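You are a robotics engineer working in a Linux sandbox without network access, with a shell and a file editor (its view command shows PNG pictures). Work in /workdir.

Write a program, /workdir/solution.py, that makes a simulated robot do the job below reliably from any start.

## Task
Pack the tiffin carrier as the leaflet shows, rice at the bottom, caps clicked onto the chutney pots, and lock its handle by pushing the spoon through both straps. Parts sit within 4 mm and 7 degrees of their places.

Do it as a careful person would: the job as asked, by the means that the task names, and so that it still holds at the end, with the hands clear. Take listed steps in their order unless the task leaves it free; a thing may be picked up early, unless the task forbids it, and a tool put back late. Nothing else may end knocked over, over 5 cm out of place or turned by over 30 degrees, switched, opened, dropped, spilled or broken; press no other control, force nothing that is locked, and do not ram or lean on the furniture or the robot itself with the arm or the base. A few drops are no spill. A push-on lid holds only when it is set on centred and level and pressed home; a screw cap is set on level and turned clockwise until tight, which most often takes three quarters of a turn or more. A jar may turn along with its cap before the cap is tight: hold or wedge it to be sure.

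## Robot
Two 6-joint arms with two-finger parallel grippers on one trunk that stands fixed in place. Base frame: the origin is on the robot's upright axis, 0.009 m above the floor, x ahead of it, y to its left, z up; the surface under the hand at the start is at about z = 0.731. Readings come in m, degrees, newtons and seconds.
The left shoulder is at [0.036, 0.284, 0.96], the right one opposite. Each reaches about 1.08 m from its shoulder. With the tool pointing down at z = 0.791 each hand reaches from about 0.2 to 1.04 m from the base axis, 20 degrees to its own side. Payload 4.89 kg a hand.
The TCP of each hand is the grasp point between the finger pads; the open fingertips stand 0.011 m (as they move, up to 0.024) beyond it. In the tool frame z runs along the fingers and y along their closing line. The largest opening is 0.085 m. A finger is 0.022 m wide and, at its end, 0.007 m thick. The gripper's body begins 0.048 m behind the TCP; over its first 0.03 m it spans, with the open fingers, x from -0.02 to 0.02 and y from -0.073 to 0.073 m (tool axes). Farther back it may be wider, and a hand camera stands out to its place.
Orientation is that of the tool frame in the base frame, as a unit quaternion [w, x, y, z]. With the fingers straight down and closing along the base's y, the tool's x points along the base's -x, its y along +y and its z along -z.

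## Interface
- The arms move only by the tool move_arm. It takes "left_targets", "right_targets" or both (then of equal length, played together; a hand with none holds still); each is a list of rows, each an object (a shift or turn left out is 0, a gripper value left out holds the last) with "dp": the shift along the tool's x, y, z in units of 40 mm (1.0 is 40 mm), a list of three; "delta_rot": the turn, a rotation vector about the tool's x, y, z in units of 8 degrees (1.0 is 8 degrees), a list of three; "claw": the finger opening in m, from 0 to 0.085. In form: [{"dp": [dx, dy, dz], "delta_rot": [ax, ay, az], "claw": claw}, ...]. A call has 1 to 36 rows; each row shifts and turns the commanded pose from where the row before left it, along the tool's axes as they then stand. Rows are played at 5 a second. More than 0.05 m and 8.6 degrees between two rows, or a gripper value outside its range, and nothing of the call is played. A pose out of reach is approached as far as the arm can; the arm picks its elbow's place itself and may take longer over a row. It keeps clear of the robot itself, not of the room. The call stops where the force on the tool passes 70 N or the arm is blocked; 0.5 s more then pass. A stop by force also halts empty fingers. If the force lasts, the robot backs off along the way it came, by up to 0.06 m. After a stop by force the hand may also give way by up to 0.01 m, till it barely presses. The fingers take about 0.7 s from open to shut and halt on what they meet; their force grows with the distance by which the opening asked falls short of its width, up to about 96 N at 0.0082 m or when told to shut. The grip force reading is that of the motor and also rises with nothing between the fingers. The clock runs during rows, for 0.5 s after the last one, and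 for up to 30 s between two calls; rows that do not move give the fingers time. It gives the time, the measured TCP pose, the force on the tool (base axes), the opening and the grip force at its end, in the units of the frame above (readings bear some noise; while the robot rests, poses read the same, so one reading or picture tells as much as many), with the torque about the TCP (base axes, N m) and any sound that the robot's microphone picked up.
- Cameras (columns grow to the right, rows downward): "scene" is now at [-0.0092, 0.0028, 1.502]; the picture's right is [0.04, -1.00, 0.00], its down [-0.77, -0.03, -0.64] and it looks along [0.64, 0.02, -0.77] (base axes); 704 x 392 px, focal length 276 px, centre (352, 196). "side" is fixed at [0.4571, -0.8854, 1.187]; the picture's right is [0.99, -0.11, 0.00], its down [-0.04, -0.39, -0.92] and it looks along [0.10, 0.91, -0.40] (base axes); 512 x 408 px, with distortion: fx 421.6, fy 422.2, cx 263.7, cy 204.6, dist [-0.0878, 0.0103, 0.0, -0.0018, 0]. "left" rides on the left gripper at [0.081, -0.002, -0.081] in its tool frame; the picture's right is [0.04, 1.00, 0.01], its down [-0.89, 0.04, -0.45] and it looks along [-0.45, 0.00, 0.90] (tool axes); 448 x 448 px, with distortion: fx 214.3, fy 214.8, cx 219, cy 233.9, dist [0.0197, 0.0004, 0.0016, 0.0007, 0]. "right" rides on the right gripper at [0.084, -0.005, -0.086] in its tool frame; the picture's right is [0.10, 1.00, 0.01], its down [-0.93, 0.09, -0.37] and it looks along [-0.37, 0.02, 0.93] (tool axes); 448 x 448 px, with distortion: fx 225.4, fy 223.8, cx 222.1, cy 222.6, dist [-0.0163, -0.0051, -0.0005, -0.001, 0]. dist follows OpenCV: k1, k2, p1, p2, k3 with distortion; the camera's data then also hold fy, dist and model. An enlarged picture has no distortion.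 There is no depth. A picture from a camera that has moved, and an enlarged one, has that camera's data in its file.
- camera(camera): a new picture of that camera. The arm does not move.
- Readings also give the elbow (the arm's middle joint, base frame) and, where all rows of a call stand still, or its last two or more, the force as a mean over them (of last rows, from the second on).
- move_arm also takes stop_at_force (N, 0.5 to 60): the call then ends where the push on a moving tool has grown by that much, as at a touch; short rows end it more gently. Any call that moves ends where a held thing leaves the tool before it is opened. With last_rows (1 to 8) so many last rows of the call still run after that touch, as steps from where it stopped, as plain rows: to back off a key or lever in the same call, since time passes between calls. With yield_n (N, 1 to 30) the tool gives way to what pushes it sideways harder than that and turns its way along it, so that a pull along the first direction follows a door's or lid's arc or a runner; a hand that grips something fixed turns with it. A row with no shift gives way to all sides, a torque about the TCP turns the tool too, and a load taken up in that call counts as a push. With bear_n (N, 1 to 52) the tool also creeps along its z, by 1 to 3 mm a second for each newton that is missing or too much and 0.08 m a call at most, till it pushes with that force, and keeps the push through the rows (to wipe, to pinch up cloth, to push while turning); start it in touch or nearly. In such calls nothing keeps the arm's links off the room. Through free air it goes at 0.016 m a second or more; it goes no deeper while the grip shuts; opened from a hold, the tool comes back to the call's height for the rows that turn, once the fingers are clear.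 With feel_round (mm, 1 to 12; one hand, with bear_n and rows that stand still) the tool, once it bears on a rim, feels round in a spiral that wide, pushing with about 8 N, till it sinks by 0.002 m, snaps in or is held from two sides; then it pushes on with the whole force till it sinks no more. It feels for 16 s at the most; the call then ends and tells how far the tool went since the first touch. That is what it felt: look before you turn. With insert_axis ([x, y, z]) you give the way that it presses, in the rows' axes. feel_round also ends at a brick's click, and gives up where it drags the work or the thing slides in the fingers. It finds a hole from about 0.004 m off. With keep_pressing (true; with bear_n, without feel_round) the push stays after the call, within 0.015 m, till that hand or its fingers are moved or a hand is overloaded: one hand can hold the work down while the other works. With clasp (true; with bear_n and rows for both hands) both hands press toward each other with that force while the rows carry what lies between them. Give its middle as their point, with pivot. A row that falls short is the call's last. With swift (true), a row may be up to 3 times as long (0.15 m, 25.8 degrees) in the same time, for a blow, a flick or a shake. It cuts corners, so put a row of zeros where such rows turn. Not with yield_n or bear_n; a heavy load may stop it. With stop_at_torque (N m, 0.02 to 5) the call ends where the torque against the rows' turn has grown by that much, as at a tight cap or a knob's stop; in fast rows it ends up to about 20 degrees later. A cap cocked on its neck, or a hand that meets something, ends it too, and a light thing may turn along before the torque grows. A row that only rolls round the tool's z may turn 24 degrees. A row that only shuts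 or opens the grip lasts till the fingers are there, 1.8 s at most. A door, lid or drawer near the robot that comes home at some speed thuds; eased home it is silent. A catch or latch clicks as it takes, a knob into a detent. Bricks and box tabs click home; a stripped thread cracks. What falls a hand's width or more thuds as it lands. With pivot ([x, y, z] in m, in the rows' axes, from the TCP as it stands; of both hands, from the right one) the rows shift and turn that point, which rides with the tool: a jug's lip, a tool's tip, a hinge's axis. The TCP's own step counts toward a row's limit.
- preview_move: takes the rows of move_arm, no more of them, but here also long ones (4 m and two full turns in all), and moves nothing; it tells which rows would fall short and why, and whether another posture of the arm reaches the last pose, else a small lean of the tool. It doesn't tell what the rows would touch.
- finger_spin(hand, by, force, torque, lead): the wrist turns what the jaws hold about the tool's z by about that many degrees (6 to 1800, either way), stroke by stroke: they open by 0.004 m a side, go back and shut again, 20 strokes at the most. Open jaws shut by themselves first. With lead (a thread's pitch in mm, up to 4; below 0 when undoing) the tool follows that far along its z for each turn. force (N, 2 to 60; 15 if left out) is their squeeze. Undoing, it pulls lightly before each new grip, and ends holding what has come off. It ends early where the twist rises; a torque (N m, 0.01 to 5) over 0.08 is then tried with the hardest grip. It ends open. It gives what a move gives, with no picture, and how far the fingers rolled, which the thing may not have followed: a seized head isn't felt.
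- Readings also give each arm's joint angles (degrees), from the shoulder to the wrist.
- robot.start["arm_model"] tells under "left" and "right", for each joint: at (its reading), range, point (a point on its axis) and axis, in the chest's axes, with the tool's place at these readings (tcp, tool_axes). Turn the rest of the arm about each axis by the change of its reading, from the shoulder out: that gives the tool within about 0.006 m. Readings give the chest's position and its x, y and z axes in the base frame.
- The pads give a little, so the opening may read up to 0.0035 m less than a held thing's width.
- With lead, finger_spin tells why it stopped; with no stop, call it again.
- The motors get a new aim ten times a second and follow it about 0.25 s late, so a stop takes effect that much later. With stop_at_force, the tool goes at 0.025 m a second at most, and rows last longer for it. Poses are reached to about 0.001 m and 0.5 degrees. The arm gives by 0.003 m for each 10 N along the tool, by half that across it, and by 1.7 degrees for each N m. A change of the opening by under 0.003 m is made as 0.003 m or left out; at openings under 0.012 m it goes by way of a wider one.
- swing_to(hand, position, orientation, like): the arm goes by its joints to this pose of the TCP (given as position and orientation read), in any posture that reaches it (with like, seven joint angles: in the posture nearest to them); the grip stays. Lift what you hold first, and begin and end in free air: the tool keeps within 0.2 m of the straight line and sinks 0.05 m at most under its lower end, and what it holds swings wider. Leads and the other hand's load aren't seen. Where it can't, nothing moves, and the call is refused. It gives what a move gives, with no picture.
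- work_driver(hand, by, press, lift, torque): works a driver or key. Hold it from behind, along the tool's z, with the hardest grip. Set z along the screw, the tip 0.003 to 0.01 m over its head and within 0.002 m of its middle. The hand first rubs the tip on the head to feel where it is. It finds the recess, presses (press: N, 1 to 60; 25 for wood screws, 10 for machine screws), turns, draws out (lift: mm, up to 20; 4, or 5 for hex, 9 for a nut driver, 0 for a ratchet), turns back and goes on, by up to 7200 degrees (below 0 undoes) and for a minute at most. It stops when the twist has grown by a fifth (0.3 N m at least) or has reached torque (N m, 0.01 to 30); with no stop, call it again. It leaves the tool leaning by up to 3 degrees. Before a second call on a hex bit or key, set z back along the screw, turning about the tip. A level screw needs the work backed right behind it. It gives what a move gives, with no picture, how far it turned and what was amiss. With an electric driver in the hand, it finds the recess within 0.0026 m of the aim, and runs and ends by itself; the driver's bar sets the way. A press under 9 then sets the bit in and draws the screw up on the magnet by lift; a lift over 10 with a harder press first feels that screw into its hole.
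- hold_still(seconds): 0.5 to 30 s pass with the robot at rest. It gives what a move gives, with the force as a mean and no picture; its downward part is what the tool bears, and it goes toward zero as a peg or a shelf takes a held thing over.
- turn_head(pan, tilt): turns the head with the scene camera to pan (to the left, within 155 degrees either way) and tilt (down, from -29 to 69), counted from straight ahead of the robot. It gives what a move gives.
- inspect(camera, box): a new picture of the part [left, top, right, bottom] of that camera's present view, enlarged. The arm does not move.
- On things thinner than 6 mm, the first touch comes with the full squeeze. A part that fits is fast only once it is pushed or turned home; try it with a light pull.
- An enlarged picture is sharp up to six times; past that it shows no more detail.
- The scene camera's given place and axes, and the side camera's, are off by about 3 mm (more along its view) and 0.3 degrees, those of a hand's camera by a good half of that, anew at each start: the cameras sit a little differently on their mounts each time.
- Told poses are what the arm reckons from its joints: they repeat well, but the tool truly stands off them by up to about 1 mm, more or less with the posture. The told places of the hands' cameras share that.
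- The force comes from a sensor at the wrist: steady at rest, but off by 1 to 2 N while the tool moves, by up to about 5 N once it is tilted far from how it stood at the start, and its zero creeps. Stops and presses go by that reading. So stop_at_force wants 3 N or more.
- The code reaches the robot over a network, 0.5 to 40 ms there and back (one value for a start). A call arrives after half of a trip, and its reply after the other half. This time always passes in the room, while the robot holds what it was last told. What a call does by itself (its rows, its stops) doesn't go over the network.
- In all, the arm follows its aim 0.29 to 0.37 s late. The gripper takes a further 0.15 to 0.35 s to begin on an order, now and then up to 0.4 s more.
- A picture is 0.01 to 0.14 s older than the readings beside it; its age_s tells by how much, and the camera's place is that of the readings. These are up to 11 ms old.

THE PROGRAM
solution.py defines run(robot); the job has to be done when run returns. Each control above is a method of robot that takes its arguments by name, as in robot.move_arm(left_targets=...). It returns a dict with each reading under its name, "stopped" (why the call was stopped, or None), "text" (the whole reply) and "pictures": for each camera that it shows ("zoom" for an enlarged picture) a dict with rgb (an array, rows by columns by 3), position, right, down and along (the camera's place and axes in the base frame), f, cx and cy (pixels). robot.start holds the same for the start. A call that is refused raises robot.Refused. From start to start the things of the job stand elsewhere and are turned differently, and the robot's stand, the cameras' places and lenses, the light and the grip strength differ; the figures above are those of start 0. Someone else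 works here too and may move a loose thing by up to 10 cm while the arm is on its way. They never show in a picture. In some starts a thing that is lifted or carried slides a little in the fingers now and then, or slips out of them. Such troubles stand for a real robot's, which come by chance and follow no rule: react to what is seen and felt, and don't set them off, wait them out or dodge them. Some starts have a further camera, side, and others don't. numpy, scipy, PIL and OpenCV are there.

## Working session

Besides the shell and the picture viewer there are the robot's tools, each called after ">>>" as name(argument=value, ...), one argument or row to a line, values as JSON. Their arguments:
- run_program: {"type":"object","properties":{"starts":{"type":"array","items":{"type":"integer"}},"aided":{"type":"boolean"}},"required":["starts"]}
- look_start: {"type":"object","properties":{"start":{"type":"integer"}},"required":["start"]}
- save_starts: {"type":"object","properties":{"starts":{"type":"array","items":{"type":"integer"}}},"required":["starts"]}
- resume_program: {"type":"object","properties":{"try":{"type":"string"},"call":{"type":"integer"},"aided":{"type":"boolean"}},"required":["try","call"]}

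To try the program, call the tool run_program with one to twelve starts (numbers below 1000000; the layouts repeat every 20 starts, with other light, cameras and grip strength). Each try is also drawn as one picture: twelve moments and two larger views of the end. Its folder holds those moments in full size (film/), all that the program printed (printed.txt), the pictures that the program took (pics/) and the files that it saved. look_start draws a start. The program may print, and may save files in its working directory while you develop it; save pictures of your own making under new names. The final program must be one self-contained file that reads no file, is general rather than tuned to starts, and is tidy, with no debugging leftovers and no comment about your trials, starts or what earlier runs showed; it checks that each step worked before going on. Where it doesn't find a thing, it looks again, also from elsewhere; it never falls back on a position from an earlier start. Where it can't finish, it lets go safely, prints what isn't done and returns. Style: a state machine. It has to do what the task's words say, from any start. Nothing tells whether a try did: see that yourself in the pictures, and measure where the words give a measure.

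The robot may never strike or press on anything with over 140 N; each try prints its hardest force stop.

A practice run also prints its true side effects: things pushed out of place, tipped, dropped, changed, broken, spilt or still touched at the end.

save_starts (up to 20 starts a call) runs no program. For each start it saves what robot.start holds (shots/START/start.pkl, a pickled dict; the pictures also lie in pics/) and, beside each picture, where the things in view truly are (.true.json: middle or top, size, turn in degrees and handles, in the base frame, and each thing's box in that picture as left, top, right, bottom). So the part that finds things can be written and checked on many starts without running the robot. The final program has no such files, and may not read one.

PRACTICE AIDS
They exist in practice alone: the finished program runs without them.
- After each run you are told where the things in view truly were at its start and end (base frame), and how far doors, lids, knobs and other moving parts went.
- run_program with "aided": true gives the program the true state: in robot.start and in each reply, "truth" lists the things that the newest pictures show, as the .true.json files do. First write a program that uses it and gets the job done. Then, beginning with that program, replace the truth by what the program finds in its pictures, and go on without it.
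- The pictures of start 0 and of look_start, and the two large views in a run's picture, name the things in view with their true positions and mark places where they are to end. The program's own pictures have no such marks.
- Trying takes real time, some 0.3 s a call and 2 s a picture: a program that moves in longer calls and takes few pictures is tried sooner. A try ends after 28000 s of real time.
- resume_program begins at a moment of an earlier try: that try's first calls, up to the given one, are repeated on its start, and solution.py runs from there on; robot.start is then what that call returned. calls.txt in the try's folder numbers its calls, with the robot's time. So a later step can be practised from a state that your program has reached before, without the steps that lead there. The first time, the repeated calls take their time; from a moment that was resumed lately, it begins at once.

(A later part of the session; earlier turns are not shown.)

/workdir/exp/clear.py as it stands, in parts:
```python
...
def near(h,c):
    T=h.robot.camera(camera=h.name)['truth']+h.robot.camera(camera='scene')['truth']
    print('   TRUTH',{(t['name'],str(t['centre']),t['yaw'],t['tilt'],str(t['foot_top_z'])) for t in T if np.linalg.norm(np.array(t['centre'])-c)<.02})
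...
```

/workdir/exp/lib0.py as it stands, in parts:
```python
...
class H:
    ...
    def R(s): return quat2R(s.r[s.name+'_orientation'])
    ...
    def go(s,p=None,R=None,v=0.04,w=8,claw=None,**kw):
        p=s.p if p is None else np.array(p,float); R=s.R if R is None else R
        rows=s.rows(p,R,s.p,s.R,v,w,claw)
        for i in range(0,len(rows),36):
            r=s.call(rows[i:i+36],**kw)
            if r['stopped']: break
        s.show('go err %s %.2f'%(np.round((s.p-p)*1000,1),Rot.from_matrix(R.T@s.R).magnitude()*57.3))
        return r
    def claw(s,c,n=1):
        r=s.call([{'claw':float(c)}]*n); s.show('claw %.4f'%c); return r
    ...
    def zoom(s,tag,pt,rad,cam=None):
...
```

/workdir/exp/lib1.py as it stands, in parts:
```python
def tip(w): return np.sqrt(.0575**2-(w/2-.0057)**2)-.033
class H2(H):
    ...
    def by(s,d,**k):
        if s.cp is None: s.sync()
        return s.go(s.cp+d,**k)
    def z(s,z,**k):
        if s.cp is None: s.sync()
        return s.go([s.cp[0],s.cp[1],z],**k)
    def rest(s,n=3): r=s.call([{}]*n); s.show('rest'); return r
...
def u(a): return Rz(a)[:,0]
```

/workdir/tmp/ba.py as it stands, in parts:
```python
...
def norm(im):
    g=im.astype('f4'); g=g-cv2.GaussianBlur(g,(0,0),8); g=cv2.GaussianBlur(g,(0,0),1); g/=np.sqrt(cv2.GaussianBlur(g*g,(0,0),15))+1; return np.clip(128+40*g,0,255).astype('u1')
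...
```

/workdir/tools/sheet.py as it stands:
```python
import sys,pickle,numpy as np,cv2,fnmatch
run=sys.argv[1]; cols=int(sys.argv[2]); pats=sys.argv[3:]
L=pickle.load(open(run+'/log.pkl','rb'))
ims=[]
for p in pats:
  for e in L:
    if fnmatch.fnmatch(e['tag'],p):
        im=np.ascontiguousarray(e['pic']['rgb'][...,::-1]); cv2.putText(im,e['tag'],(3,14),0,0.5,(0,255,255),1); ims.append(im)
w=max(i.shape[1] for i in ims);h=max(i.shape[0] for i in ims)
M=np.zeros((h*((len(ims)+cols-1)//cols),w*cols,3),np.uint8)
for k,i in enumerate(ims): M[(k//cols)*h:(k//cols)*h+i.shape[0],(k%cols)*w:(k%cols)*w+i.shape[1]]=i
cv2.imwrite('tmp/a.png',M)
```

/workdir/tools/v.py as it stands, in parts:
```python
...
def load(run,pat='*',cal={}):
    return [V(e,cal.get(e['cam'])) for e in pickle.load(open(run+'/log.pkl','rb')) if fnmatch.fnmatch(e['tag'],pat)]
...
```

>>> resume_program(
  try="runs/011_start0",
  call=390,
  aided=true,
)

```text
start 0: the program ran to its end; ended at 528 s after 34 calls; force stops 0; side effects: tf handle is still touched; picture: runs/012_start0/film.png
truly, at the start (base frame, m): lemon rice tin middle [0.543, 0.198, 0.765], turned 90.0 degrees; quartered tiffin tin middle [0.547, -0.185, 0.765], turned 28.0 degrees; green lined tiffin tin middle [0.72, 0.209, 0.765], turned 128.0 degrees; small idli middle [0.508, -0.338, 0.753], turned -135.0 degrees; small idli middle [0.495, 0.426, 0.742], turned -145.0 degrees; small idli middle [0.628, 0.367, 0.753], turned -174.0 degrees; small idli middle [0.798, 0.386, 0.742], turned 47.0 degrees; chutney pot middle [0.68, 0.393, 0.756], turned 78.0 degrees; laddu middle [0.62, 0.148, 0.758], turned 24.0 degrees; chutney pot middle [0.681, -0.281, 0.756], turned -163.0 degrees; laddu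 middle [0.646, -0.071, 0.758], turned -7.0 degrees; tiffin lid middle [0.711, -0.173, 0.751], turned -32.0 degrees; tiffin carrier handle middle [0.578, 0.012, 0.77], turned -68.0 degrees; long locking spoon middle [0.511, 0.021, 0.755], turned -88.0 degrees; blue pot cap middle [0.616, -0.292, 0.748], turned 21.0 degrees; blue pot cap middle [0.802, -0.325, 0.744], turned -16.0 degrees
truly, at the end (base frame, m): lemon rice tin middle [0.696, 0.033, 0.769], turned 93.0 degrees; quartered tiffin tin middle [0.697, 0.034, 0.812], turned 93.0 degrees; green lined tiffin tin middle [0.697, 0.036, 0.855], turned 93.0 degrees; laddu middle [0.62, 0.148, 0.758], turned 24.0 degrees; laddu middle [0.646, -0.071, 0.758], turned -7.0 degrees; tiffin lid middle [0.698, 0.036, 0.883], turned -28.0 degrees; tiffin carrier handle middle [0.681, 0.031, 0.948], turned -87.0 degrees; long locking spoon middle [0.511, 0.021, 0.755], turned -88.0 degrees; blue pot cap middle [0.802, -0.325, 0.744], turned -16.0 degrees; tiffin carrier frame middle [0.696, 0.033, 0.829], turned -87.0 degrees; brown work board middle [0.63, 0.029, 0.743], turned -88.0 degrees; tiffin carrier leaflet middle [0.954, -0.006, 0.864], turned -88.0 degrees
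[502.8] r go  err [ 0.1 -0.1  0.9] 0.28 p=[0.5501, -0.3001, 1.0209] F=[0.2, -0.1, 0.7] T=[0.04, 0.05, -0.02] w=0.0563 g=0.1 
[505.6] l go  err [-17.   22.8  -1.5] 1.84 p=[0.7606, 0.0558, 1.0201] F=[1.1, 0.3, -0.6] T=[-0.06, 0.16, 0.0] w=0.0853 g=0.0 ['left hand out of reach, approached as far as the arm can: row 10 (row 10: joint 3 at its end (1 is at the shoulder); short by 0.029 m and 2.0 degrees)']
[509.2] l go  err [-16.4  22.8  -3.9] 1.62 p=[0.6801, 0.1764, 0.973] F=[2.1, -0.5, -1.1] T=[-0.06, 0.14, -0.16] w=0.0853 g=0.1 
[511.7] l go  err [-17.1  23.2  -2.2] 1.79 p=[0.7554, 0.12, 1.0036] F=[1.6, 0.3, -2.1] T=[-0.16, 0.25, -0.03] w=0.0853 g=0.0 
---- handle
clear 0.016860175037702246
[514.8] l go  err [-17.3  23.2  -7. ] 1.69 p=[0.5581, 0.0453, 0.9939] F=[1.5, -0.5, -0.9] T=[-0.05, 0.07, -0.08] w=0.0275 g=0.3 
[516.7] l go  err [-12.5  23.2  -7.4] 1.57 p=[0.5629, 0.0453, 0.8435] F=[1.5, -0.5, -0.5] T=[-0.01, 0.08, -0.06] w=0.0275 g=0.4 
[519.9] l go  err [-11.3  22.7  -6.8] 1.69 p=[0.5641, 0.0448, 0.7941] F=[1.6, -0.6, 0.1] T=[0.06, 0.12, -0.07] w=0.0275 g=0.3 
[521.1] l claw 0.0180 p=[0.5641, 0.0448, 0.7942] F=[1.6, -0.6, -0.2] T=[0.03, 0.1, -0.07] w=0.0177 g=0.1 
[522.6] l claw 0.0080 p=[0.5641, 0.0449, 0.7943] F=[1.3, -0.3, 0.1] T=[0.02, 0.1, -0.06] w=0.0168 g=78.1 
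   TRUTH {('tiffin carrier handle', '[0.577, 0.012, 0.77]', -68.0, 0, '[0.742, 0.797]')}
[524.7] l go  err [-16.9  23.3  -6.5] 1.60 p=[0.5585, 0.0454, 0.9874] F=[1.1, -0.3, -1.7] T=[-0.06, 0.04, -0.05] w=0.0168 g=78.3 
[526.5] l go  err [-17.   22.9  -3.8] 1.44 p=[0.6789, 0.0668, 0.9901] F=[2.0, 0.1, -2.1] T=[-0.14, 0.13, -0.16] w=0.0168 g=78.5 
   TRUTH {('tiffin carrier handle', '[0.68, 0.031, 0.965]', -87.0, 1, '[0.937, 0.993]')}
[527.8] l go  err [-16.3  23.   -3.5] 1.44 p=[0.6796, 0.0669, 0.9734] F=[1.9, 0.2, -2.3] T=[-0.17, 0.13, -0.13] w=0.0168 g=77.9
```

```bash
cd /workdir && python3 -c "
import pickle,pprint
s=pickle.load(open('shots/0/start.pkl','rb'))
pprint.pprint(s['arm_model'],width=200,compact=True)
print({k:v for k,v in s.items() if k not in('pictures','arm_model','text')})
print({k:(v if k!='rgb' else v.shape) for k,v in s['pictures']['left'].items()})
for i in range(10):
    s=pickle.load(open('shots/%d/start.pkl'%i,'rb')); print(i,s['left_position'],s['right_position'],s['left_joint angles'],s['right_joint angles'],s['chest position'],s['head pan, tilt'],list(s['pictures']))
"; python3 tools/sheet.py runs/012_start0 5 '*'
```

```text
{'left': {'at': [9.83, 1.25, 0.0, 100.73, 102.01, 89.98, 9.89],
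          'axis': [[0.0, 0.0, -1.0], [0.1706, 0.9853, 0.0], [0.0, 0.0, 0.0], [0.1706, 0.9853, 0.0], [-0.1706, -0.9853, 0.0], [0.9853, -0.1706, 0.0005], [-0.0004, 0.0004, 1.0]],
          'point': [[0.06, 0.42, 0.0], [0.0365, 0.284, 0.0], [0.0365, 0.284, 0.0], [0.068, 0.4115, 0.4249], [0.4458, 0.3461, 0.3435], [0.4241, 0.2209, 0.3435], [0.5227, 0.2038, 0.2436]],
          'range': [[-170.0, 170.0], [-95.0, 112.0], [0.0, 0.0], [2.0, 164.0], [-66.0, 273.0], [-170.0, 170.0], [-175.0, 175.0]],
          'slides': [False, False, False, False, False, False, False],
          'tcp': [0.5228, 0.2038, 0.1015],
          'tool_axes': [[-1.0, -0.0011, -0.0004], [-0.0011, 1.0, -0.0004], [0.0004, -0.0004, -1.0]]},
 'right': {'at': [-4.99, 3.27, 0.0, 93.55, 96.83, 89.97, -5.0],
           'axis': [[0.0, 0.0, 1.0], [0.0869, 0.9962, 0.0], [0.0, 0.0, 0.0], [0.0869, 0.9962, 0.0], [-0.0869, -0.9962, 0.0], [-0.9962, 0.0869, -0.0003], [0.0003, 0.0005, -1.0]],
           'point': [[0.06, -0.42, 0.0], [0.072, -0.2825, 0.0], [0.072, -0.2825, 0.0], [0.0847, -0.4151, 0.4243], [0.4725, -0.449, 0.3778], [0.4835, -0.3225, 0.3778], [0.5832, -0.3311, 0.2778]],
           'range': [[-170.0, 170.0], [-95.0, 112.0], [0.0, 0.0], [2.0, 164.0], [-66.0, 273.0], [-170.0, 170.0], [-175.0, 175.0]],
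           'slides': [False, False, False, False, False, False, False],
           'tcp': [0.5832, -0.331, 0.1358],
           'tool_axes': [[-1.0, -0.0002, -0.0003], [-0.0002, 1.0, 0.0005], [0.0003, 0.0005, -1.0]]}}
{'stopped': None, 'time_s': 0.0, 'left_position': [0.5227, 0.204, 1.0615], 'left_orientation': [0.0, -0.001, 1.0, 0.0], 'left_force': [0.0, 0.0, 0.0], 'left_torque': [0.0, 0.0, 0.0], 'left_gripper_width': 0.0853, 'left_grip_force': 0.0, 'left_joint angles': [9.8, 1.3, 0.0, 100.7, 102.0, 90.0, 9.9], 'left_elbow': [0.0681, 0.412, 1.385], 'right_position': [0.5833, -0.3307, 1.0958], 'right_orientation': [0.0, 0.0, 1.0, 0.0], 'right_force': [0.0, 0.0, 0.0], 'right_torque': [0.0, 0.0, 0.0], 'right_gripper_width': 0.0853, 'right_grip_force': 0.2, 'right_joint angles': [-5.0, 3.3, 0.0, 93.5, 96.8, 90.0, -5.0], 'right_elbow': [0.0849, -0.4148, 1.384], 'chest position': [0.0002, 0.0, 0.9599], 'chest axes': [[1.0, 0.0004, 0.0], [-0.0004, 1.0, 0.0], [0.0, 0.0, 1.0]], 'head pan, tilt': [2.1, 50.1]}
{'position': array([0.4406, 0.2016, 1.1435]), 'right': array([-0.0378,  0.9992, -0.0142]), 'down': array([0.8945, 0.0401, 0.4453]), 'along': array([ 0.4454,  0.004 , -0.8953]), 'f': 214.3, 'cx': 219.0, 'cy': 233.9, 'fy': 214.8, 'dist': array([0.0197, 0.0004, 0.0016, 0.0007, 0.    ]), 'model': 'radial', 'age_s': 0.101, 'rgb': (448, 448, 3)}
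0 [0.5227, 0.204, 1.0615] [0.5833, -0.3307, 1.0958] [9.8, 1.3, 0.0, 100.7, 102.0, 90.0, 9.9] [-5.0, 3.3, 0.0, 93.5, 96.8, 90.0, -5.0] [0.0002, 0.0, 0.9599] [2.1, 50.1] ['scene', 'right', 'left', 'side']
1 [0.5482, 0.2818, 1.0976] [0.524, -0.1985, 1.0689] [0.4, 0.0, 0.0, 96.7, 96.7, 89.9, 0.5] [10.4, 1.6, 0.0, 99.3, 100.7, 90.0, 10.5] [-0.0, 0.0001, 0.96] [0.9, 51.7] ['scene', 'right', 'left', 'side']
2 [0.5283, 0.1874, 1.0342] [0.5336, -0.1723, 1.0319] [11.6, 3.8, 0.0, 102.1, 106.0, 90.0, 11.6] [13.1, 5.5, 0.0, 100.7, 106.2, 90.0, 13.1] [0.0, 0.0001, 0.9598] [-4.2, 52.8] ['scene', 'right', 'left', 'side']
3 [0.5583, 0.3155, 1.0057] [0.6066, -0.1515, 1.0193] [-3.4, 3.2, 0.0, 107.2, 110.5, 90.0, -3.3] [13.5, 16.0, 0.0, 89.9, 106.0, 90.0, 13.5] [-0.0, 0.0002, 0.9601] [2.5, 52.0] ['scene', 'right', 'left', 'side']
4 [0.6775, 0.2963, 1.0102] [0.5643, -0.2229, 1.1001] [-1.0, 19.1, 0.0, 87.1, 106.2, 90.0, -1.0] [7.0, 4.7, 0.0, 91.4, 96.1, 90.0, 7.0] [-0.0, 0.0, 0.9599] [-0.5, 49.3] ['scene', 'right', 'left', 'side']
5 [0.5463, 0.1253, 1.063] [0.5243, -0.2781, 1.0962] [17.6, 9.2, 0.0, 91.8, 100.9, 90.0, 17.5] [1.0, -3.0, 0.0, 99.8, 96.7, 90.0, 1.1] [-0.0, -0.0001, 0.9601] [1.7, 51.4] ['scene', 'right', 'left', 'side']
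6 [0.5214, 0.2038, 1.0853] [0.6357, -0.2708, 1.0825] [9.7, 0.5, 0.0, 98.0, 98.4, 89.8, 9.8] [1.5, 12.3, 0.0, 85.1, 97.5, 90.0, 1.5] [0.0001, -0.0001, 0.9601] [0.5, 49.5] ['scene', 'right', 'left', 'side']
7 [0.6765, 0.2808, 1.0765] [0.5206, -0.3343, 1.0153] [0.5, 17.5, 0.0, 79.3, 96.9, 90.0, 0.5] [-6.1, -3.0, 0.0, 111.9, 108.9, 90.0, -6.0] [0.0, 0.0, 0.9601] [0.2, 49.7] ['scene', 'right', 'left', 'side']
8 [0.5621, 0.2446, 1.0099] [0.5681, -0.2616, 1.0749] [4.7, 6.1, 0.0, 103.4, 109.6, 90.0, 4.7] [2.7, 3.9, 0.0, 96.0, 99.9, 90.0, 2.7] [-0.0, 0.0, 0.9599] [14.7, 53.9] ['scene', 'right', 'left', 'side']
9 [0.5193, 0.2125, 1.1022] [0.5424, -0.2675, 1.0536] [8.9, -0.6, 0.0, 96.6, 96.1, 89.9, 9.0] [2.2, 0.9, 0.0, 102.3, 103.1, 90.0, 2.2] [0.0001, -0.0001, 0.9601] [-1.7, 46.3] ['scene', 'right', 'left', 'side']
```

View /workdir/tmp/a.png

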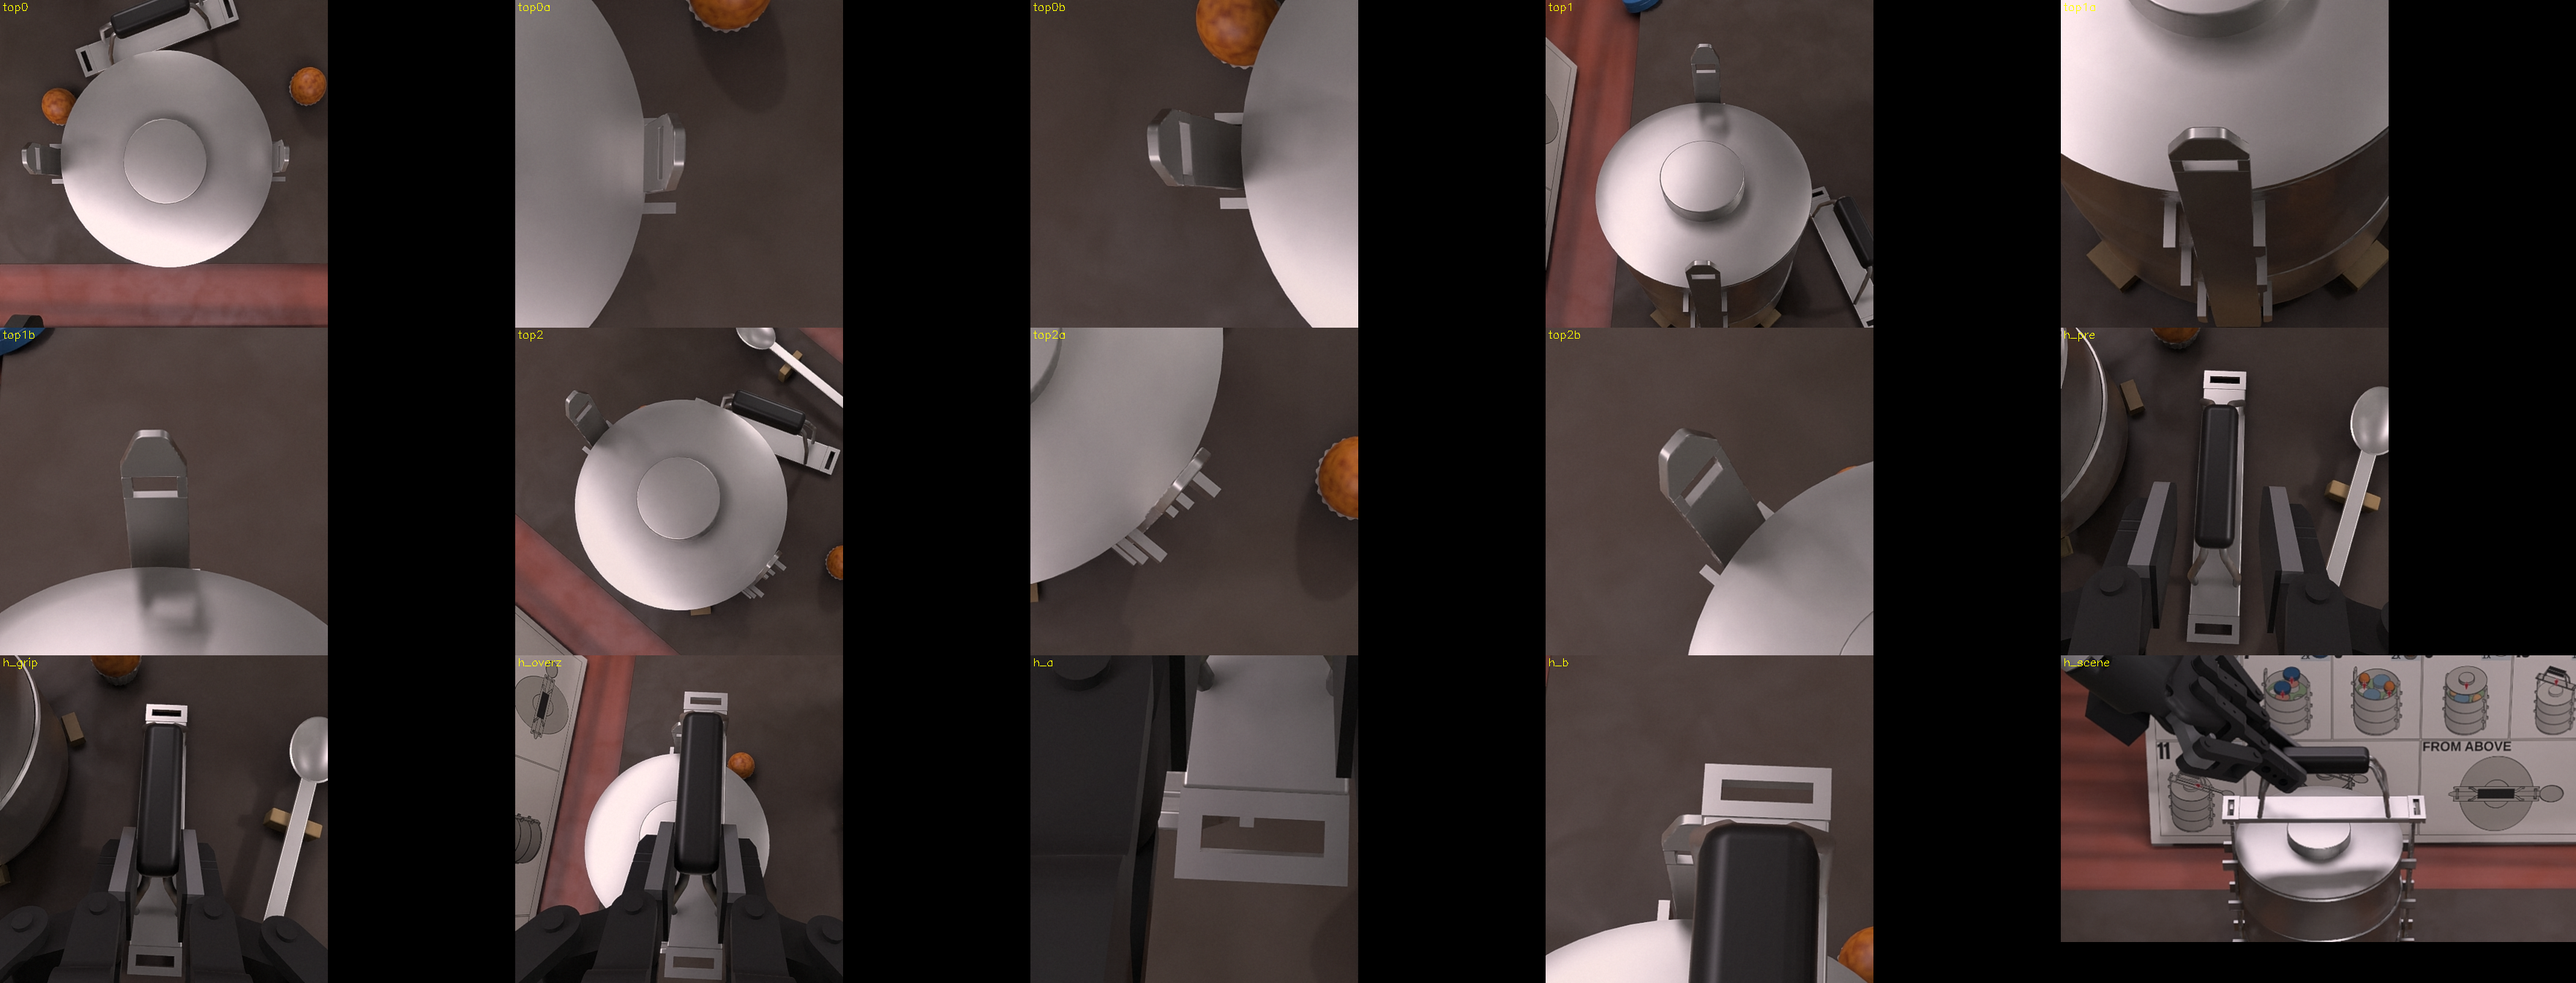

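```bash
cd /workdir && cat > tmp/reach.py <<'E'
import json,glob,numpy as np
from scipy.spatial.transform import Rotation as Rot
def Rz(d): return Rot.from_euler('z',d,degrees=True).as_matrix()
def Ry(d): return Rot.from_euler('y',d,degrees=True).as_matrix()
def down(y): return Rz(y)@np.diag([-1.,1,-1])
def spare(side,p,R):
    m=np.array([1,side,1]); z=R[:,2]*m; W=p*m-.242*z-[.06,.42,.96]
    a=np.arctan2(W[1],W[0])+np.arcsin(.134/np.hypot(*W[:2])); f=np.array([np.cos(a),np.sin(a),0]); n=np.array([-f[1],f[0],0])
    a5=np.cross(z,n); a5/=np.linalg.norm(a5); J=W-.1*a5
    return .817-np.hypot(J@f,J[2])
print(spare(1,np.array([0.7606, 0.0558, 1.0201]),down(0)@Ry(18.5)))
for i in range(10):
    T={}
    for f in glob.glob('shots/%d/pics/*.true.json'%i):
        for t in json.load(open(f))['things']: T[(t['name'],tuple(t['centre']))]=t
    b=[t for t in T.values() if 'spoon' in t['name']][0]; c=np.array(b['centre'])+Rz(b['yaw']+90)[:,0]*.185
    fr=[t for t in T.values() if 'frame' in t['name']]
    print(i,c.round(3),b['yaw'],fr and fr[0]['centre'],'spare L/R at z1.0',[round(spare(s,np.r_[c[:2],1.0],down(0)),3) for s in(1,-1)],' small:',[(t['name'].split()[-1],round(max(spare(s,np.r_[t['centre'][:2],.95],down(0)) for s in(1,-1)),2)) for t in T.values() if t['size'][0]<.06 and max(spare(s,np.r_[t['centre'][:2],.95],down(0)) for s in(1,-1))<.1])
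E
python3 tmp/reach.py
```

```text
-0.0010172736446613095
0 [0.696 0.027 0.755] -88.0 [] spare L/R at z1.0 [np.float64(0.122), np.float64(0.094)]  small: []
1 [0.619 0.014 0.772] -87.0 [] spare L/R at z1.0 [np.float64(0.174), np.float64(0.159)]  small: []
2 [ 0.635 -0.029  0.758] -93.0 [] spare L/R at z1.0 [np.float64(0.139), np.float64(0.17)]  small: []
3 [0.647 0.022 0.763] -87.0 [] spare L/R at z1.0 [np.float64(0.157), np.float64(0.134)]  small: []
4 [0.691 0.023 0.767] -91.0 [] spare L/R at z1.0 [np.float64(0.124), np.float64(0.1)]  small: []
5 [ 0.648 -0.04   0.761] -96.0 [] spare L/R at z1.0 [np.float64(0.123), np.float64(0.166)]  small: []
6 [0.701 0.034 0.77 ] -88.0 [] spare L/R at z1.0 [np.float64(0.121), np.float64(0.086)]  small: [('cap', np.float64(0.03))]
7 [ 0.67  -0.009  0.761] -82.0 [] spare L/R at z1.0 [np.float64(0.123), np.float64(0.133)]  small: [('cap', np.float64(0.06))]
8 [0.603 0.109 0.77 ] -86.0 [] spare L/R at z1.0 [np.float64(0.233), np.float64(0.112)]  small: []
9 [ 0.786 -0.036  0.765] -94.0 [] spare L/R at z1.0 [np.float64(0.019), np.float64(0.053)]  small: [('pot', np.float64(0.07)), ('cap', np.float64(0.02))]
```

```bash
cd /workdir
cat > exp/e9.py <<'E'
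FY=93
def main(robot,L,R):
    R.go([.55,-.3,1.02],down(0))
    h=L
    f=np.array([.6965,.033,0])
    print('---- handle')
    c=np.array([.5785,.012,.742+.048]); Rr=down(112)@Ry(45); d=tip(.016)-.009
    p=c-Rr[:,2]*d+u(112)*.01
    R2=down(FY)@Ry(45); q=f+[0,0,.935+.048]-R2[:,2]*d+u(FY)*.01
    h.go(q,R2,claw=.06); h.zoom('top',f+[0,0,.905],.09); h.zoom('topa',f+[0,0,.905]+u(FY)*.0676,.02); h.zoom('topb',f+[0,0,.905]-u(FY)*.0676,.02)
    h.go(p+[0,0,.2],Rr,claw=.028); h.z(p[2]+.05)
    h.go(p,v=.005,stop_at_force=4); h.claw(.018); h.claw(.008)
    h.z(q[2]); h.go(q,R2); h.zoom('h_overz',f+[0,0,.935],.09); near(h,f+[0,0,.963])
    h.by([0,0,-.017]); h.zoom('h_a',f+[0,0,.92]+u(FY)*.0676,.02); h.zoom('h_b',f+[0,0,.92]-u(FY)*.0676,.02)
    h.by([0,0,-.006],v=.001,stop_at_force=5); h.rest(); h.zoom('h_a2',f+[0,0,.92]+u(FY)*.0676,.02); h.zoom('h_b2',f+[0,0,.92]-u(FY)*.0676,.02)
    h.by([0,0,-.024],v=.001,stop_at_force=5); h.rest(); near(h,f+[0,0,.925])
    h.claw(.03); h.z(1.03); near(h,f+[0,0,.925]); h.zoom('h_done',f+[0,0,.9],.09); near(h,f+[0,0,.829])
    L.go([.55,.35,1.0],down(0))
    print('---- spoon')
    h=R
    c=np.array([.511,.021,.755])-u(92.2)*.078; Rr=down(92.2-180)@Ry(40); d=tip(.029)-.002
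    p=c-Rr[:,2]*d
    h.go([p[0],p[1],1.0],Rr,claw=.04); h.z(.83); h.zoom('s_pre',c+u(92)*.07,.11)
    h.go(p,v=.005,stop_at_force=4); h.claw(.031); h.claw(.0); near(h,np.array([.511,.021,.755]))
    def pics(t):
        b=h.cp+h.cR[:,2]*d; h.zoom(t,b+u(92)*.06,.11); h.zoom(t+'_tip',b+u(92.2)*.172,.02); near(h,b+u(92)*.078)
    pics('s_grip')
    h.by([0,0,.02],v=.005); pics('s_up'); h.rest(20); pics('s_wait')
    h.by([0,0,.13]); h.by([0,-.1,0]); h.by([0,.1,0]); pics('s_moved')
E
cat exp/lib0.py exp/lib1.py exp/clear.py exp/e9.py > solution.py
```

```text
(no output)
```

>>> resume_program(
  try="runs/011_start0",
  call=390,
  aided=true,
)

```text
start 0: the program ran to its end; ended at 562 s after 65 calls; force stops 0; side effects: tf spoon is still touched; picture: runs/013_start0/film.png
truly, at the start (base frame, m): lemon rice tin middle [0.543, 0.198, 0.765], turned 90.0 degrees; quartered tiffin tin middle [0.547, -0.185, 0.765], turned 28.0 degrees; green lined tiffin tin middle [0.72, 0.209, 0.765], turned 128.0 degrees; small idli middle [0.508, -0.338, 0.753], turned -135.0 degrees; small idli middle [0.495, 0.426, 0.742], turned -145.0 degrees; small idli middle [0.628, 0.367, 0.753], turned -174.0 degrees; small idli middle [0.798, 0.386, 0.742], turned 47.0 degrees; chutney pot middle [0.68, 0.393, 0.756], turned 78.0 degrees; laddu middle [0.62, 0.148, 0.758], turned 24.0 degrees; chutney pot middle [0.681, -0.281, 0.756], turned -163.0 degrees; laddu middle [0.646, -0.071, 0.758], turned -7.0 degrees; tiffin lid middle [0.711, -0.173, 0.751], turned -32.0 degrees; tiffin carrier handle middle [0.578, 0.012, 0.77], turned -68.0 degrees; long locking spoon middle [0.511, 0.021, 0.755], turned -88.0 degrees; blue pot cap middle [0.616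, -0.292, 0.748], turned 21.0 degrees; blue pot cap middle [0.802, -0.325, 0.744], turned -16.0 degrees
truly, at the end (base frame, m): lemon rice tin middle [0.696, 0.033, 0.769], turned 93.0 degrees; quartered tiffin tin middle [0.697, 0.034, 0.812], turned 93.0 degrees; green lined tiffin tin middle [0.697, 0.036, 0.855], turned 93.0 degrees; laddu middle [0.62, 0.148, 0.758], turned 24.0 degrees; laddu middle [0.646, -0.071, 0.758], turned -7.0 degrees; tiffin lid middle [0.698, 0.036, 0.883], turned -28.0 degrees; tiffin carrier handle middle [0.696, 0.033, 0.92], turned -87.0 degrees; long locking spoon middle [0.512, 0.022, 0.905], turned -88.0 degrees; blue pot cap middle [0.802, -0.325, 0.744], turned -16.0 degrees; brown work board middle [0.63, 0.029, 0.743], turned -88.0 degrees; tiffin carrier frame middle [0.696, 0.033, 0.829], turned -87.0 degrees; tiffin carrier leaflet middle [0.954, -0.006, 0.864], turned -88.0 degrees
n the row's line, as far along as t"]
[531.8] l rest p=[0.6955, 0.0541, 0.9515] F=[1.8, -0.2, -1.2] T=[-0.16, 0.12, -0.12] w=0.0168 g=75.2 
   TRUTH {('tiffin carrier handle', '[0.696, 0.033, 0.92]', -87.0, 0, '[0.892, 0.947]')}
[533.1] l claw 0.0300 p=[0.6955, 0.0541, 0.9515] F=[1.9, -0.2, -1.5] T=[-0.14, 0.13, -0.14] w=0.0304 g=0.1 
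[534.5] l go  err [-0.3  0.1 -0.2] 0.10 p=[0.6952, 0.0542, 1.0298] F=[1.4, 0.1, -1.7] T=[-0.19, 0.09, -0.09] w=0.0304 g=0.5 
   TRUTH {('tiffin carrier handle', '[0.696, 0.033, 0.92]', -87.0, 0, '[0.892, 0.947]')}
   TRUTH {('tiffin carrier frame', '[0.696, 0.033, 0.829]', -87.0, 0, '[0.742, 0.915]'), ('quartered tiffin tin', '[0.697, 0.034, 0.812]', 93.0, 0, '[0.789, 0.835]')}
[538.3] l go  err [0.1 0.1 0.5] 0.28 p=[0.5501, 0.3501, 1.0005] F=[0.6, 0.0, 0.1] T=[-0.01, 0.06, 0.0] w=0.0304 g=0.0 
---- spoon
[541.7] r go  err [ 0.3 -0.  -1.1] 0.48 p=[0.5148, -0.071, 0.9989] F=[-1.9, -0.9, 0.2] T=[0.2, -0.25, -0.11] w=0.0403 g=0.3 
[543.8] r go  err [-0.7 -1.7 -0.3] 0.57 p=[0.5138, -0.0727, 0.8297] F=[-1.9, -0.5, 0.4] T=[0.14, -0.24, -0.11] w=0.0403 g=0.2 
[547.2] r go  err [-0.2 -1.5 -0.2] 0.57 p=[0.5143, -0.0725, 0.7715] F=[-2.4, -0.5, 1.7] T=[-0.01, -0.28, -0.14] w=0.0403 g=0.5 
[548.5] r claw 0.0310 p=[0.5143, -0.0725, 0.7715] F=[-2.6, -0.6, 1.6] T=[0.02, -0.31, -0.16] w=0.0313 g=0.0 
[549.9] r claw 0.0000 p=[0.5143, -0.0726, 0.7716] F=[-2.3, -0.7, 1.9] T=[0.04, -0.27, -0.14] w=0.0281 g=95.6 
   TRUTH {('long locking spoon', '[0.511, 0.021, 0.755]', -88.0, 0, '[0.752, 0.758]')}
   TRUTH {('long locking spoon', '[0.511, 0.021, 0.755]', -88.0, 0, '[0.752, 0.758]')}
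[552.1] r go  err [-0.3 -1.6 -0. ] 0.57 p=[0.5142, -0.0726, 0.7917] F=[-2.0, -0.7, -0.1] T=[0.14, -0.25, -0.15] w=0.0281 g=95.7 
   TRUTH {('long locking spoon', '[0.511, 0.021, 0.775]', -88.0, 0, '[0.772, 0.778]')}
[556.8] r rest p=[0.5142, -0.0726, 0.7916] F=[-1.9, -0.5, -0.3] T=[0.14, -0.25, -0.13] w=0.0281 g=95.7 
   TRUTH {('long locking spoon', '[0.511, 0.021, 0.775]', -88.0, 0, '[0.772, 0.778]')}
[558.8] r go  err [-0.6 -0.8  0.1] 0.57 p=[0.5139, -0.0718, 0.9218] F=[-2.0, -0.9, -0.7] T=[0.23, -0.24, -0.15] w=0.0281 g=96.0 
[560.4] r go  err [-0.8 -0.8  0.8] 0.57 p=[0.5137, -0.1718, 0.9225] F=[-2.1, -0.5, 0.1] T=[0.11, -0.28, -0.16] w=0.0281 g=95.6 
[562.0] r go  err [-0.2 -0.6 -0.2] 0.57 p=[0.5143, -0.0716, 0.9215] F=[-2.4, -1.1, 0.3] T=[0.14, -0.34, -0.15] w=0.0281 g=96.4 
   TRUTH {('long locking spoon', '[0.512, 0.022, 0.905]', -88.0, 0, '[0.902, 0.908]')}
```

```bash
cd /workdir && python3 tools/sheet.py runs/013_start0 5 '*'; cut -c1-200 runs/013_start0/printed.txt | sed -n 8,18p
```

```text
[516.2] l claw 0.0080 p=[0.5705, 0.0318, 0.8014] F=[1.1, -0.5, -0.2] T=[0.02, 0.05, -0.01] w=0.0168 g=74.9 
[518.3] l go  err [-0.2  0.1  0.5] 0.24 p=[0.5705, 0.0315, 0.9944] F=[1.2, -0.3, -1.6] T=[-0.05, 0.05, -0.07] w=0.0168 g=74.6 
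[520.1] l go  err [0.1 0.  0.2] 0.10 p=[0.6955, 0.0539, 0.9941] F=[1.6, 0.1, -2.4] T=[-0.19, 0.09, -0.1] w=0.0168 g=75.2 
   TRUTH {('tiffin carrier handle', '[0.696, 0.033, 0.962]', -87.0, 0, '[0.934, 0.99]')}
[521.4] l go  err [-0.2  0.   0.6] 0.10 p=[0.6952, 0.0539, 0.9775] F=[2.0, -0.3, -2.3] T=[-0.13, 0.12, -0.14] w=0.0168 g=74.8 
[523.9] l go  err [-0.  -0.1  0.8] 0.10 p=[0.6954, 0.0538, 0.9717] F=[1.7, 0.2, -2.4] T=[-0.19, 0.12, -0.12] w=0.0168 g=75.3 
[525.1] l rest p=[0.6954, 0.0538, 0.9717] F=[1.8, 0.0, -2.3] T=[-0.15, 0.12, -0.12] w=0.0168 g=74.4 
[530.6] l go  err [0.1 0.2 4.6] 0.10 p=[0.6955, 0.0541, 0.9515] F=[2.0, -0.2, -0.6] T=[-0.15, 0.12, -0.12] w=0.0168 g=74.8 ["stopped in row 24 (left hand): the force on the tool changed by as much as 
[531.8] l rest p=[0.6955, 0.0541, 0.9515] F=[1.8, -0.2, -1.2] T=[-0.16, 0.12, -0.12] w=0.0168 g=75.2 
   TRUTH {('tiffin carrier handle', '[0.696, 0.033, 0.92]', -87.0, 0, '[0.892, 0.947]')}
[533.1] l claw 0.0300 p=[0.6955, 0.0541, 0.9515] F=[1.9, -0.2, -1.5] T=[-0.14, 0.13, -0.14] w=0.0304 g=0.1 
```

View /workdir/tmp/a.png

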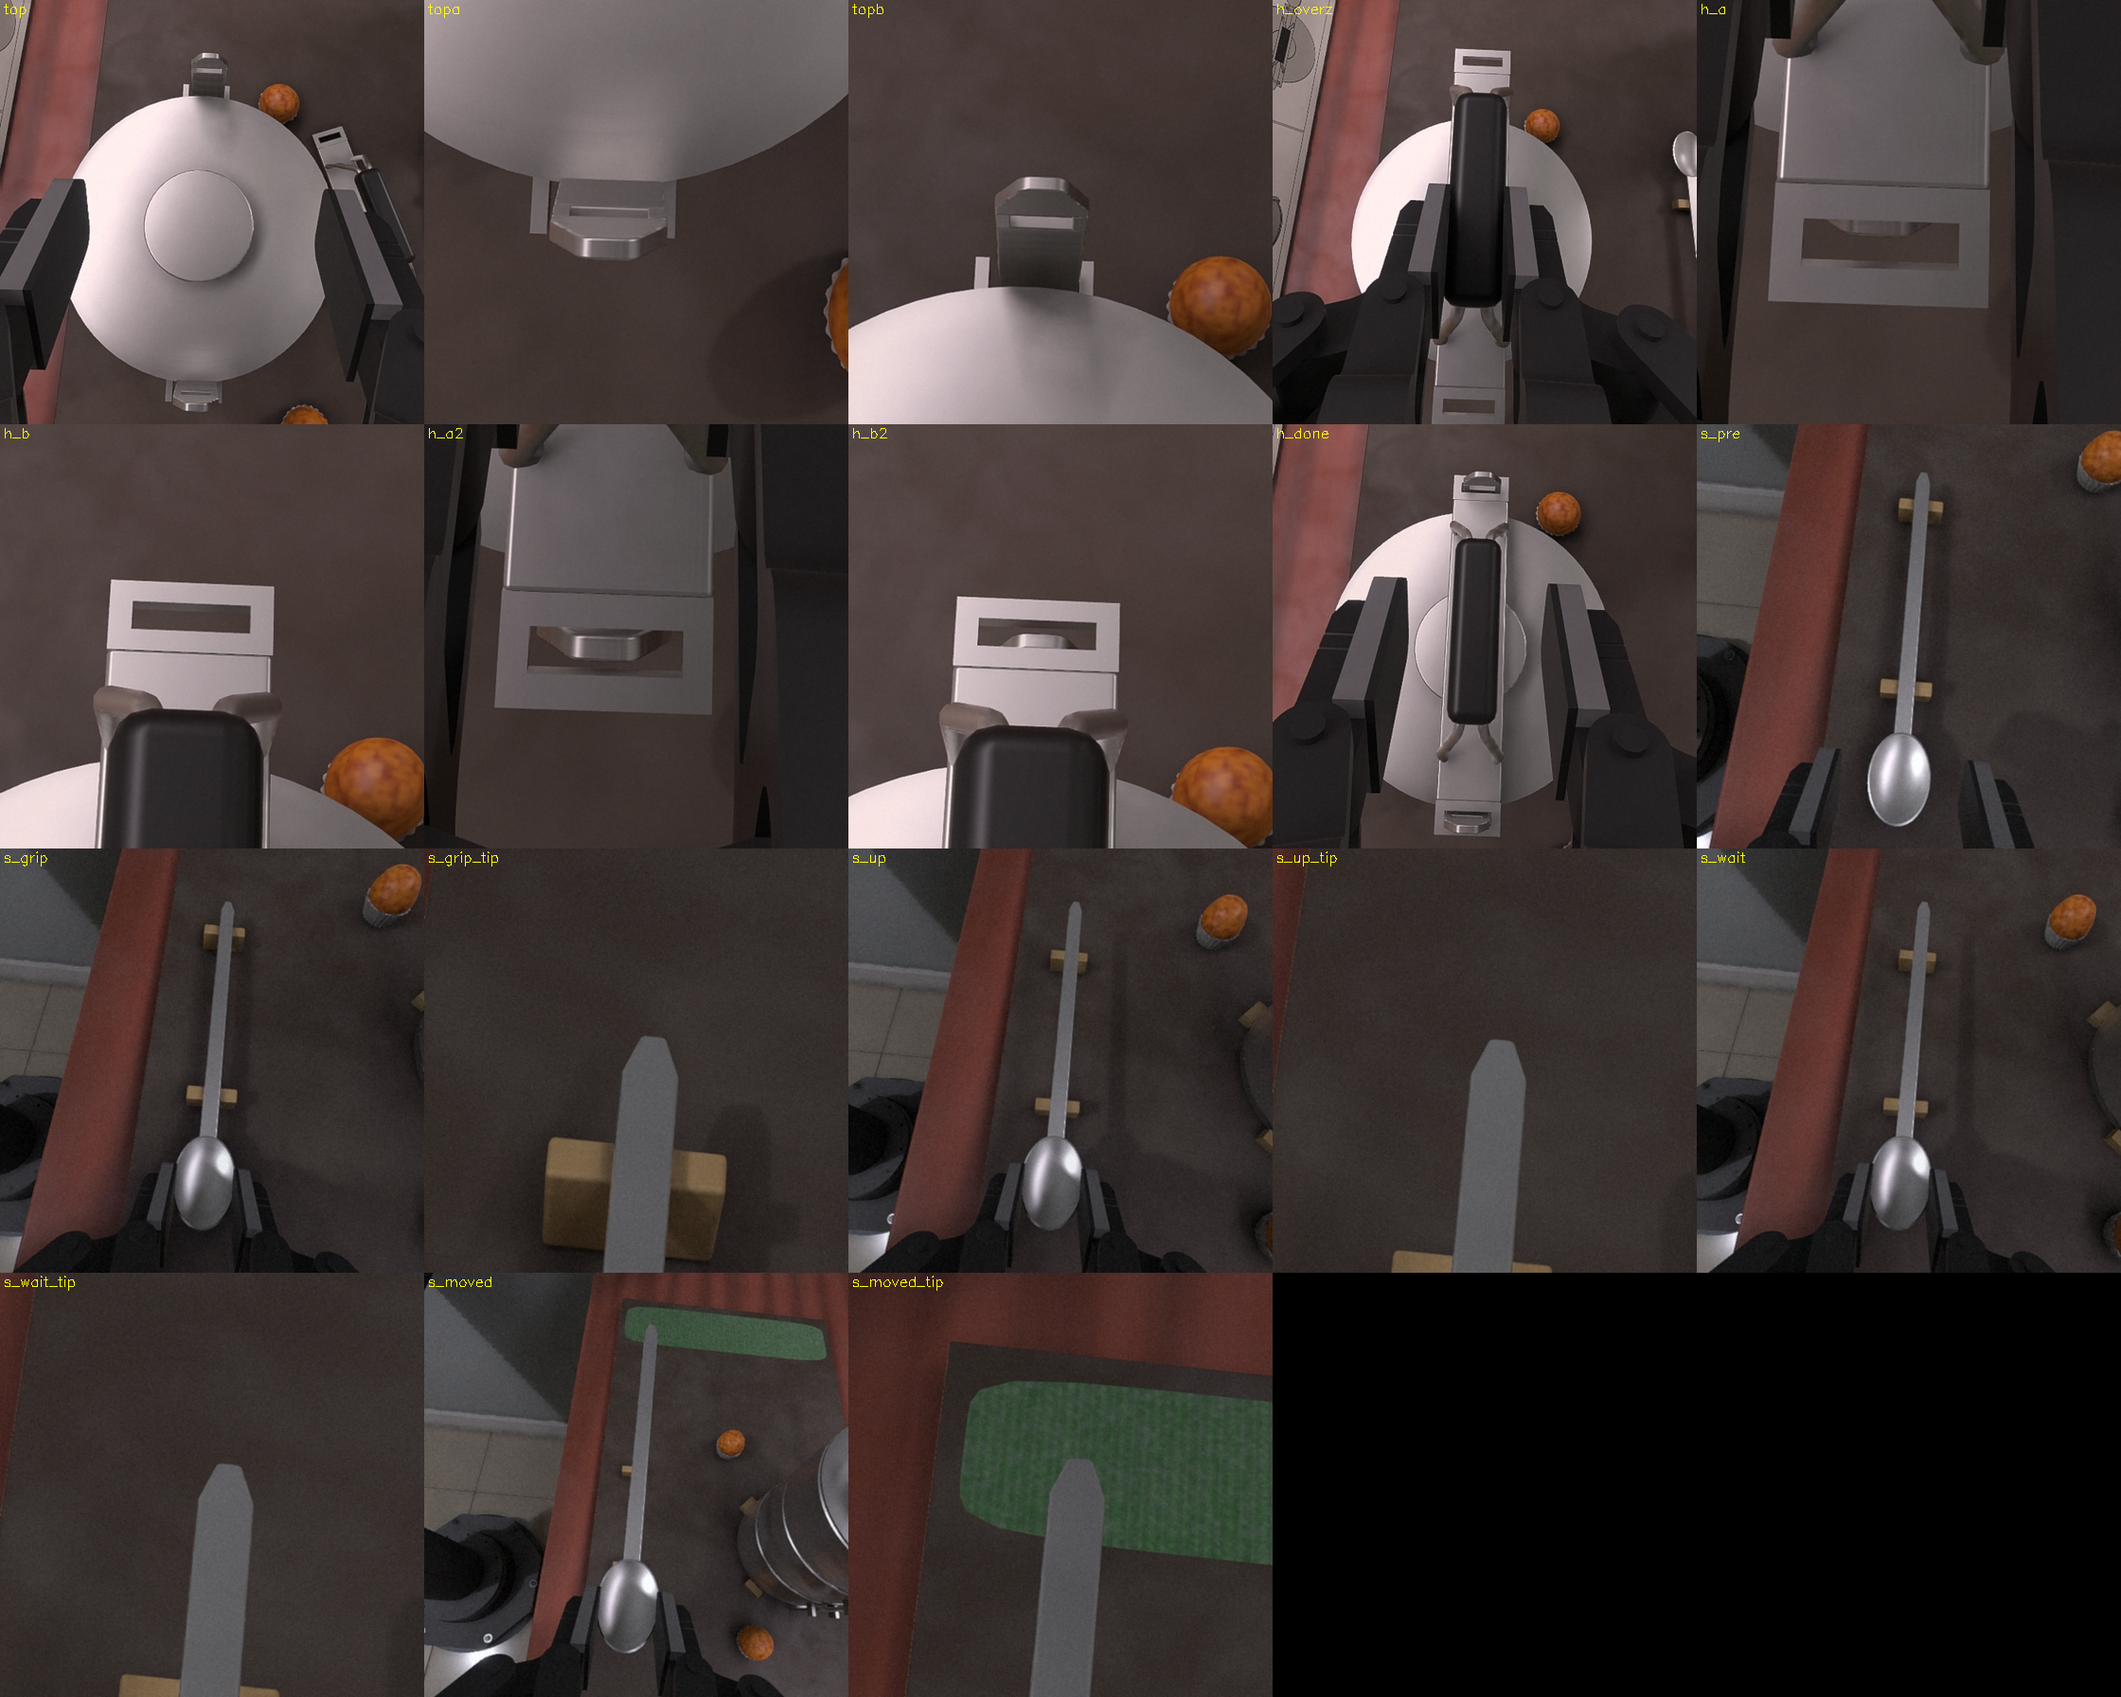

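```bash
cd /workdir && tail -1 runs/013_start0/calls.txt
cat > exp/e10.py <<'E'
FY=93
def main(robot,L,R):
    f=np.array([.6958,.033,0]); h=R
    Rr=down(FY-180)@Ry(40); d=tip(.029)-.002
    def at(x): return f+u(FY)*(x-.1775)+[0,0,.9005]-Rr[:,2]*d
    def pics(t,x):
        h.zoom(t,f+u(FY)*x+[0,0,.9],.02); h.zoom(t+'_sc',f+u(FY)*x+[0,0,.9],.02,cam='scene'); h.T('spoon')
    h.go(at(-.09)*[0,1,1]+[.514,0,0],Rr); h.go(at(-.09)); pics('s90',-.075)
    Rl=down(FY-90)@Ry(-50)
    L.go([.5,.1,1.05],Rl,claw=.085); L.go(f+u(FY)*-.06+[0,0,.9]-Rl@(np.array([.082,0,-.083])+np.array([-.45,0,.89])*.22),Rl); L.zoom('L90',f+u(FY)*-.075+[0,0,.9],.02); L.zoom('L90w',f+u(FY)*-.075+[0,0,.9],.2)
    L.zoom('L90b',f+u(FY)*-.25+[0,0,.9],.04)
    h.go(at(-.071),v=.003,stop_at_force=3); pics('s71',-.075); L.zoom('L71',f+u(FY)*-.075+[0,0,.9],.02)
    h.go(at(-.0655),v=.001,stop_at_force=3); h.rest()
    h.go(at(-.055),v=.002,stop_at_force=3); pics('s55',-.07); L.zoom('L55',f+u(FY)*-.075+[0,0,.9],.02)
    h.go(at(.062),v=.004,stop_at_force=3); pics('s62',.065); L.zoom('L62',f+u(FY)*.065+[0,0,.9],.02)
    h.go(at(.069),v=.001,stop_at_force=3); h.rest()
    h.go(at(.082),v=.002,stop_at_force=3); pics('s82',.065); L.zoom('L82',f+u(FY)*.065+[0,0,.9],.02)
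    h.claw(.04); h.by([0,-.02,.05]); pics('done',0); L.zoom('Ldone',f+[0,0,.9],.12)
E
cat exp/lib0.py exp/lib1.py exp/clear.py exp/e10.py > solution.py
```

```text
455 562.1 s camera
```

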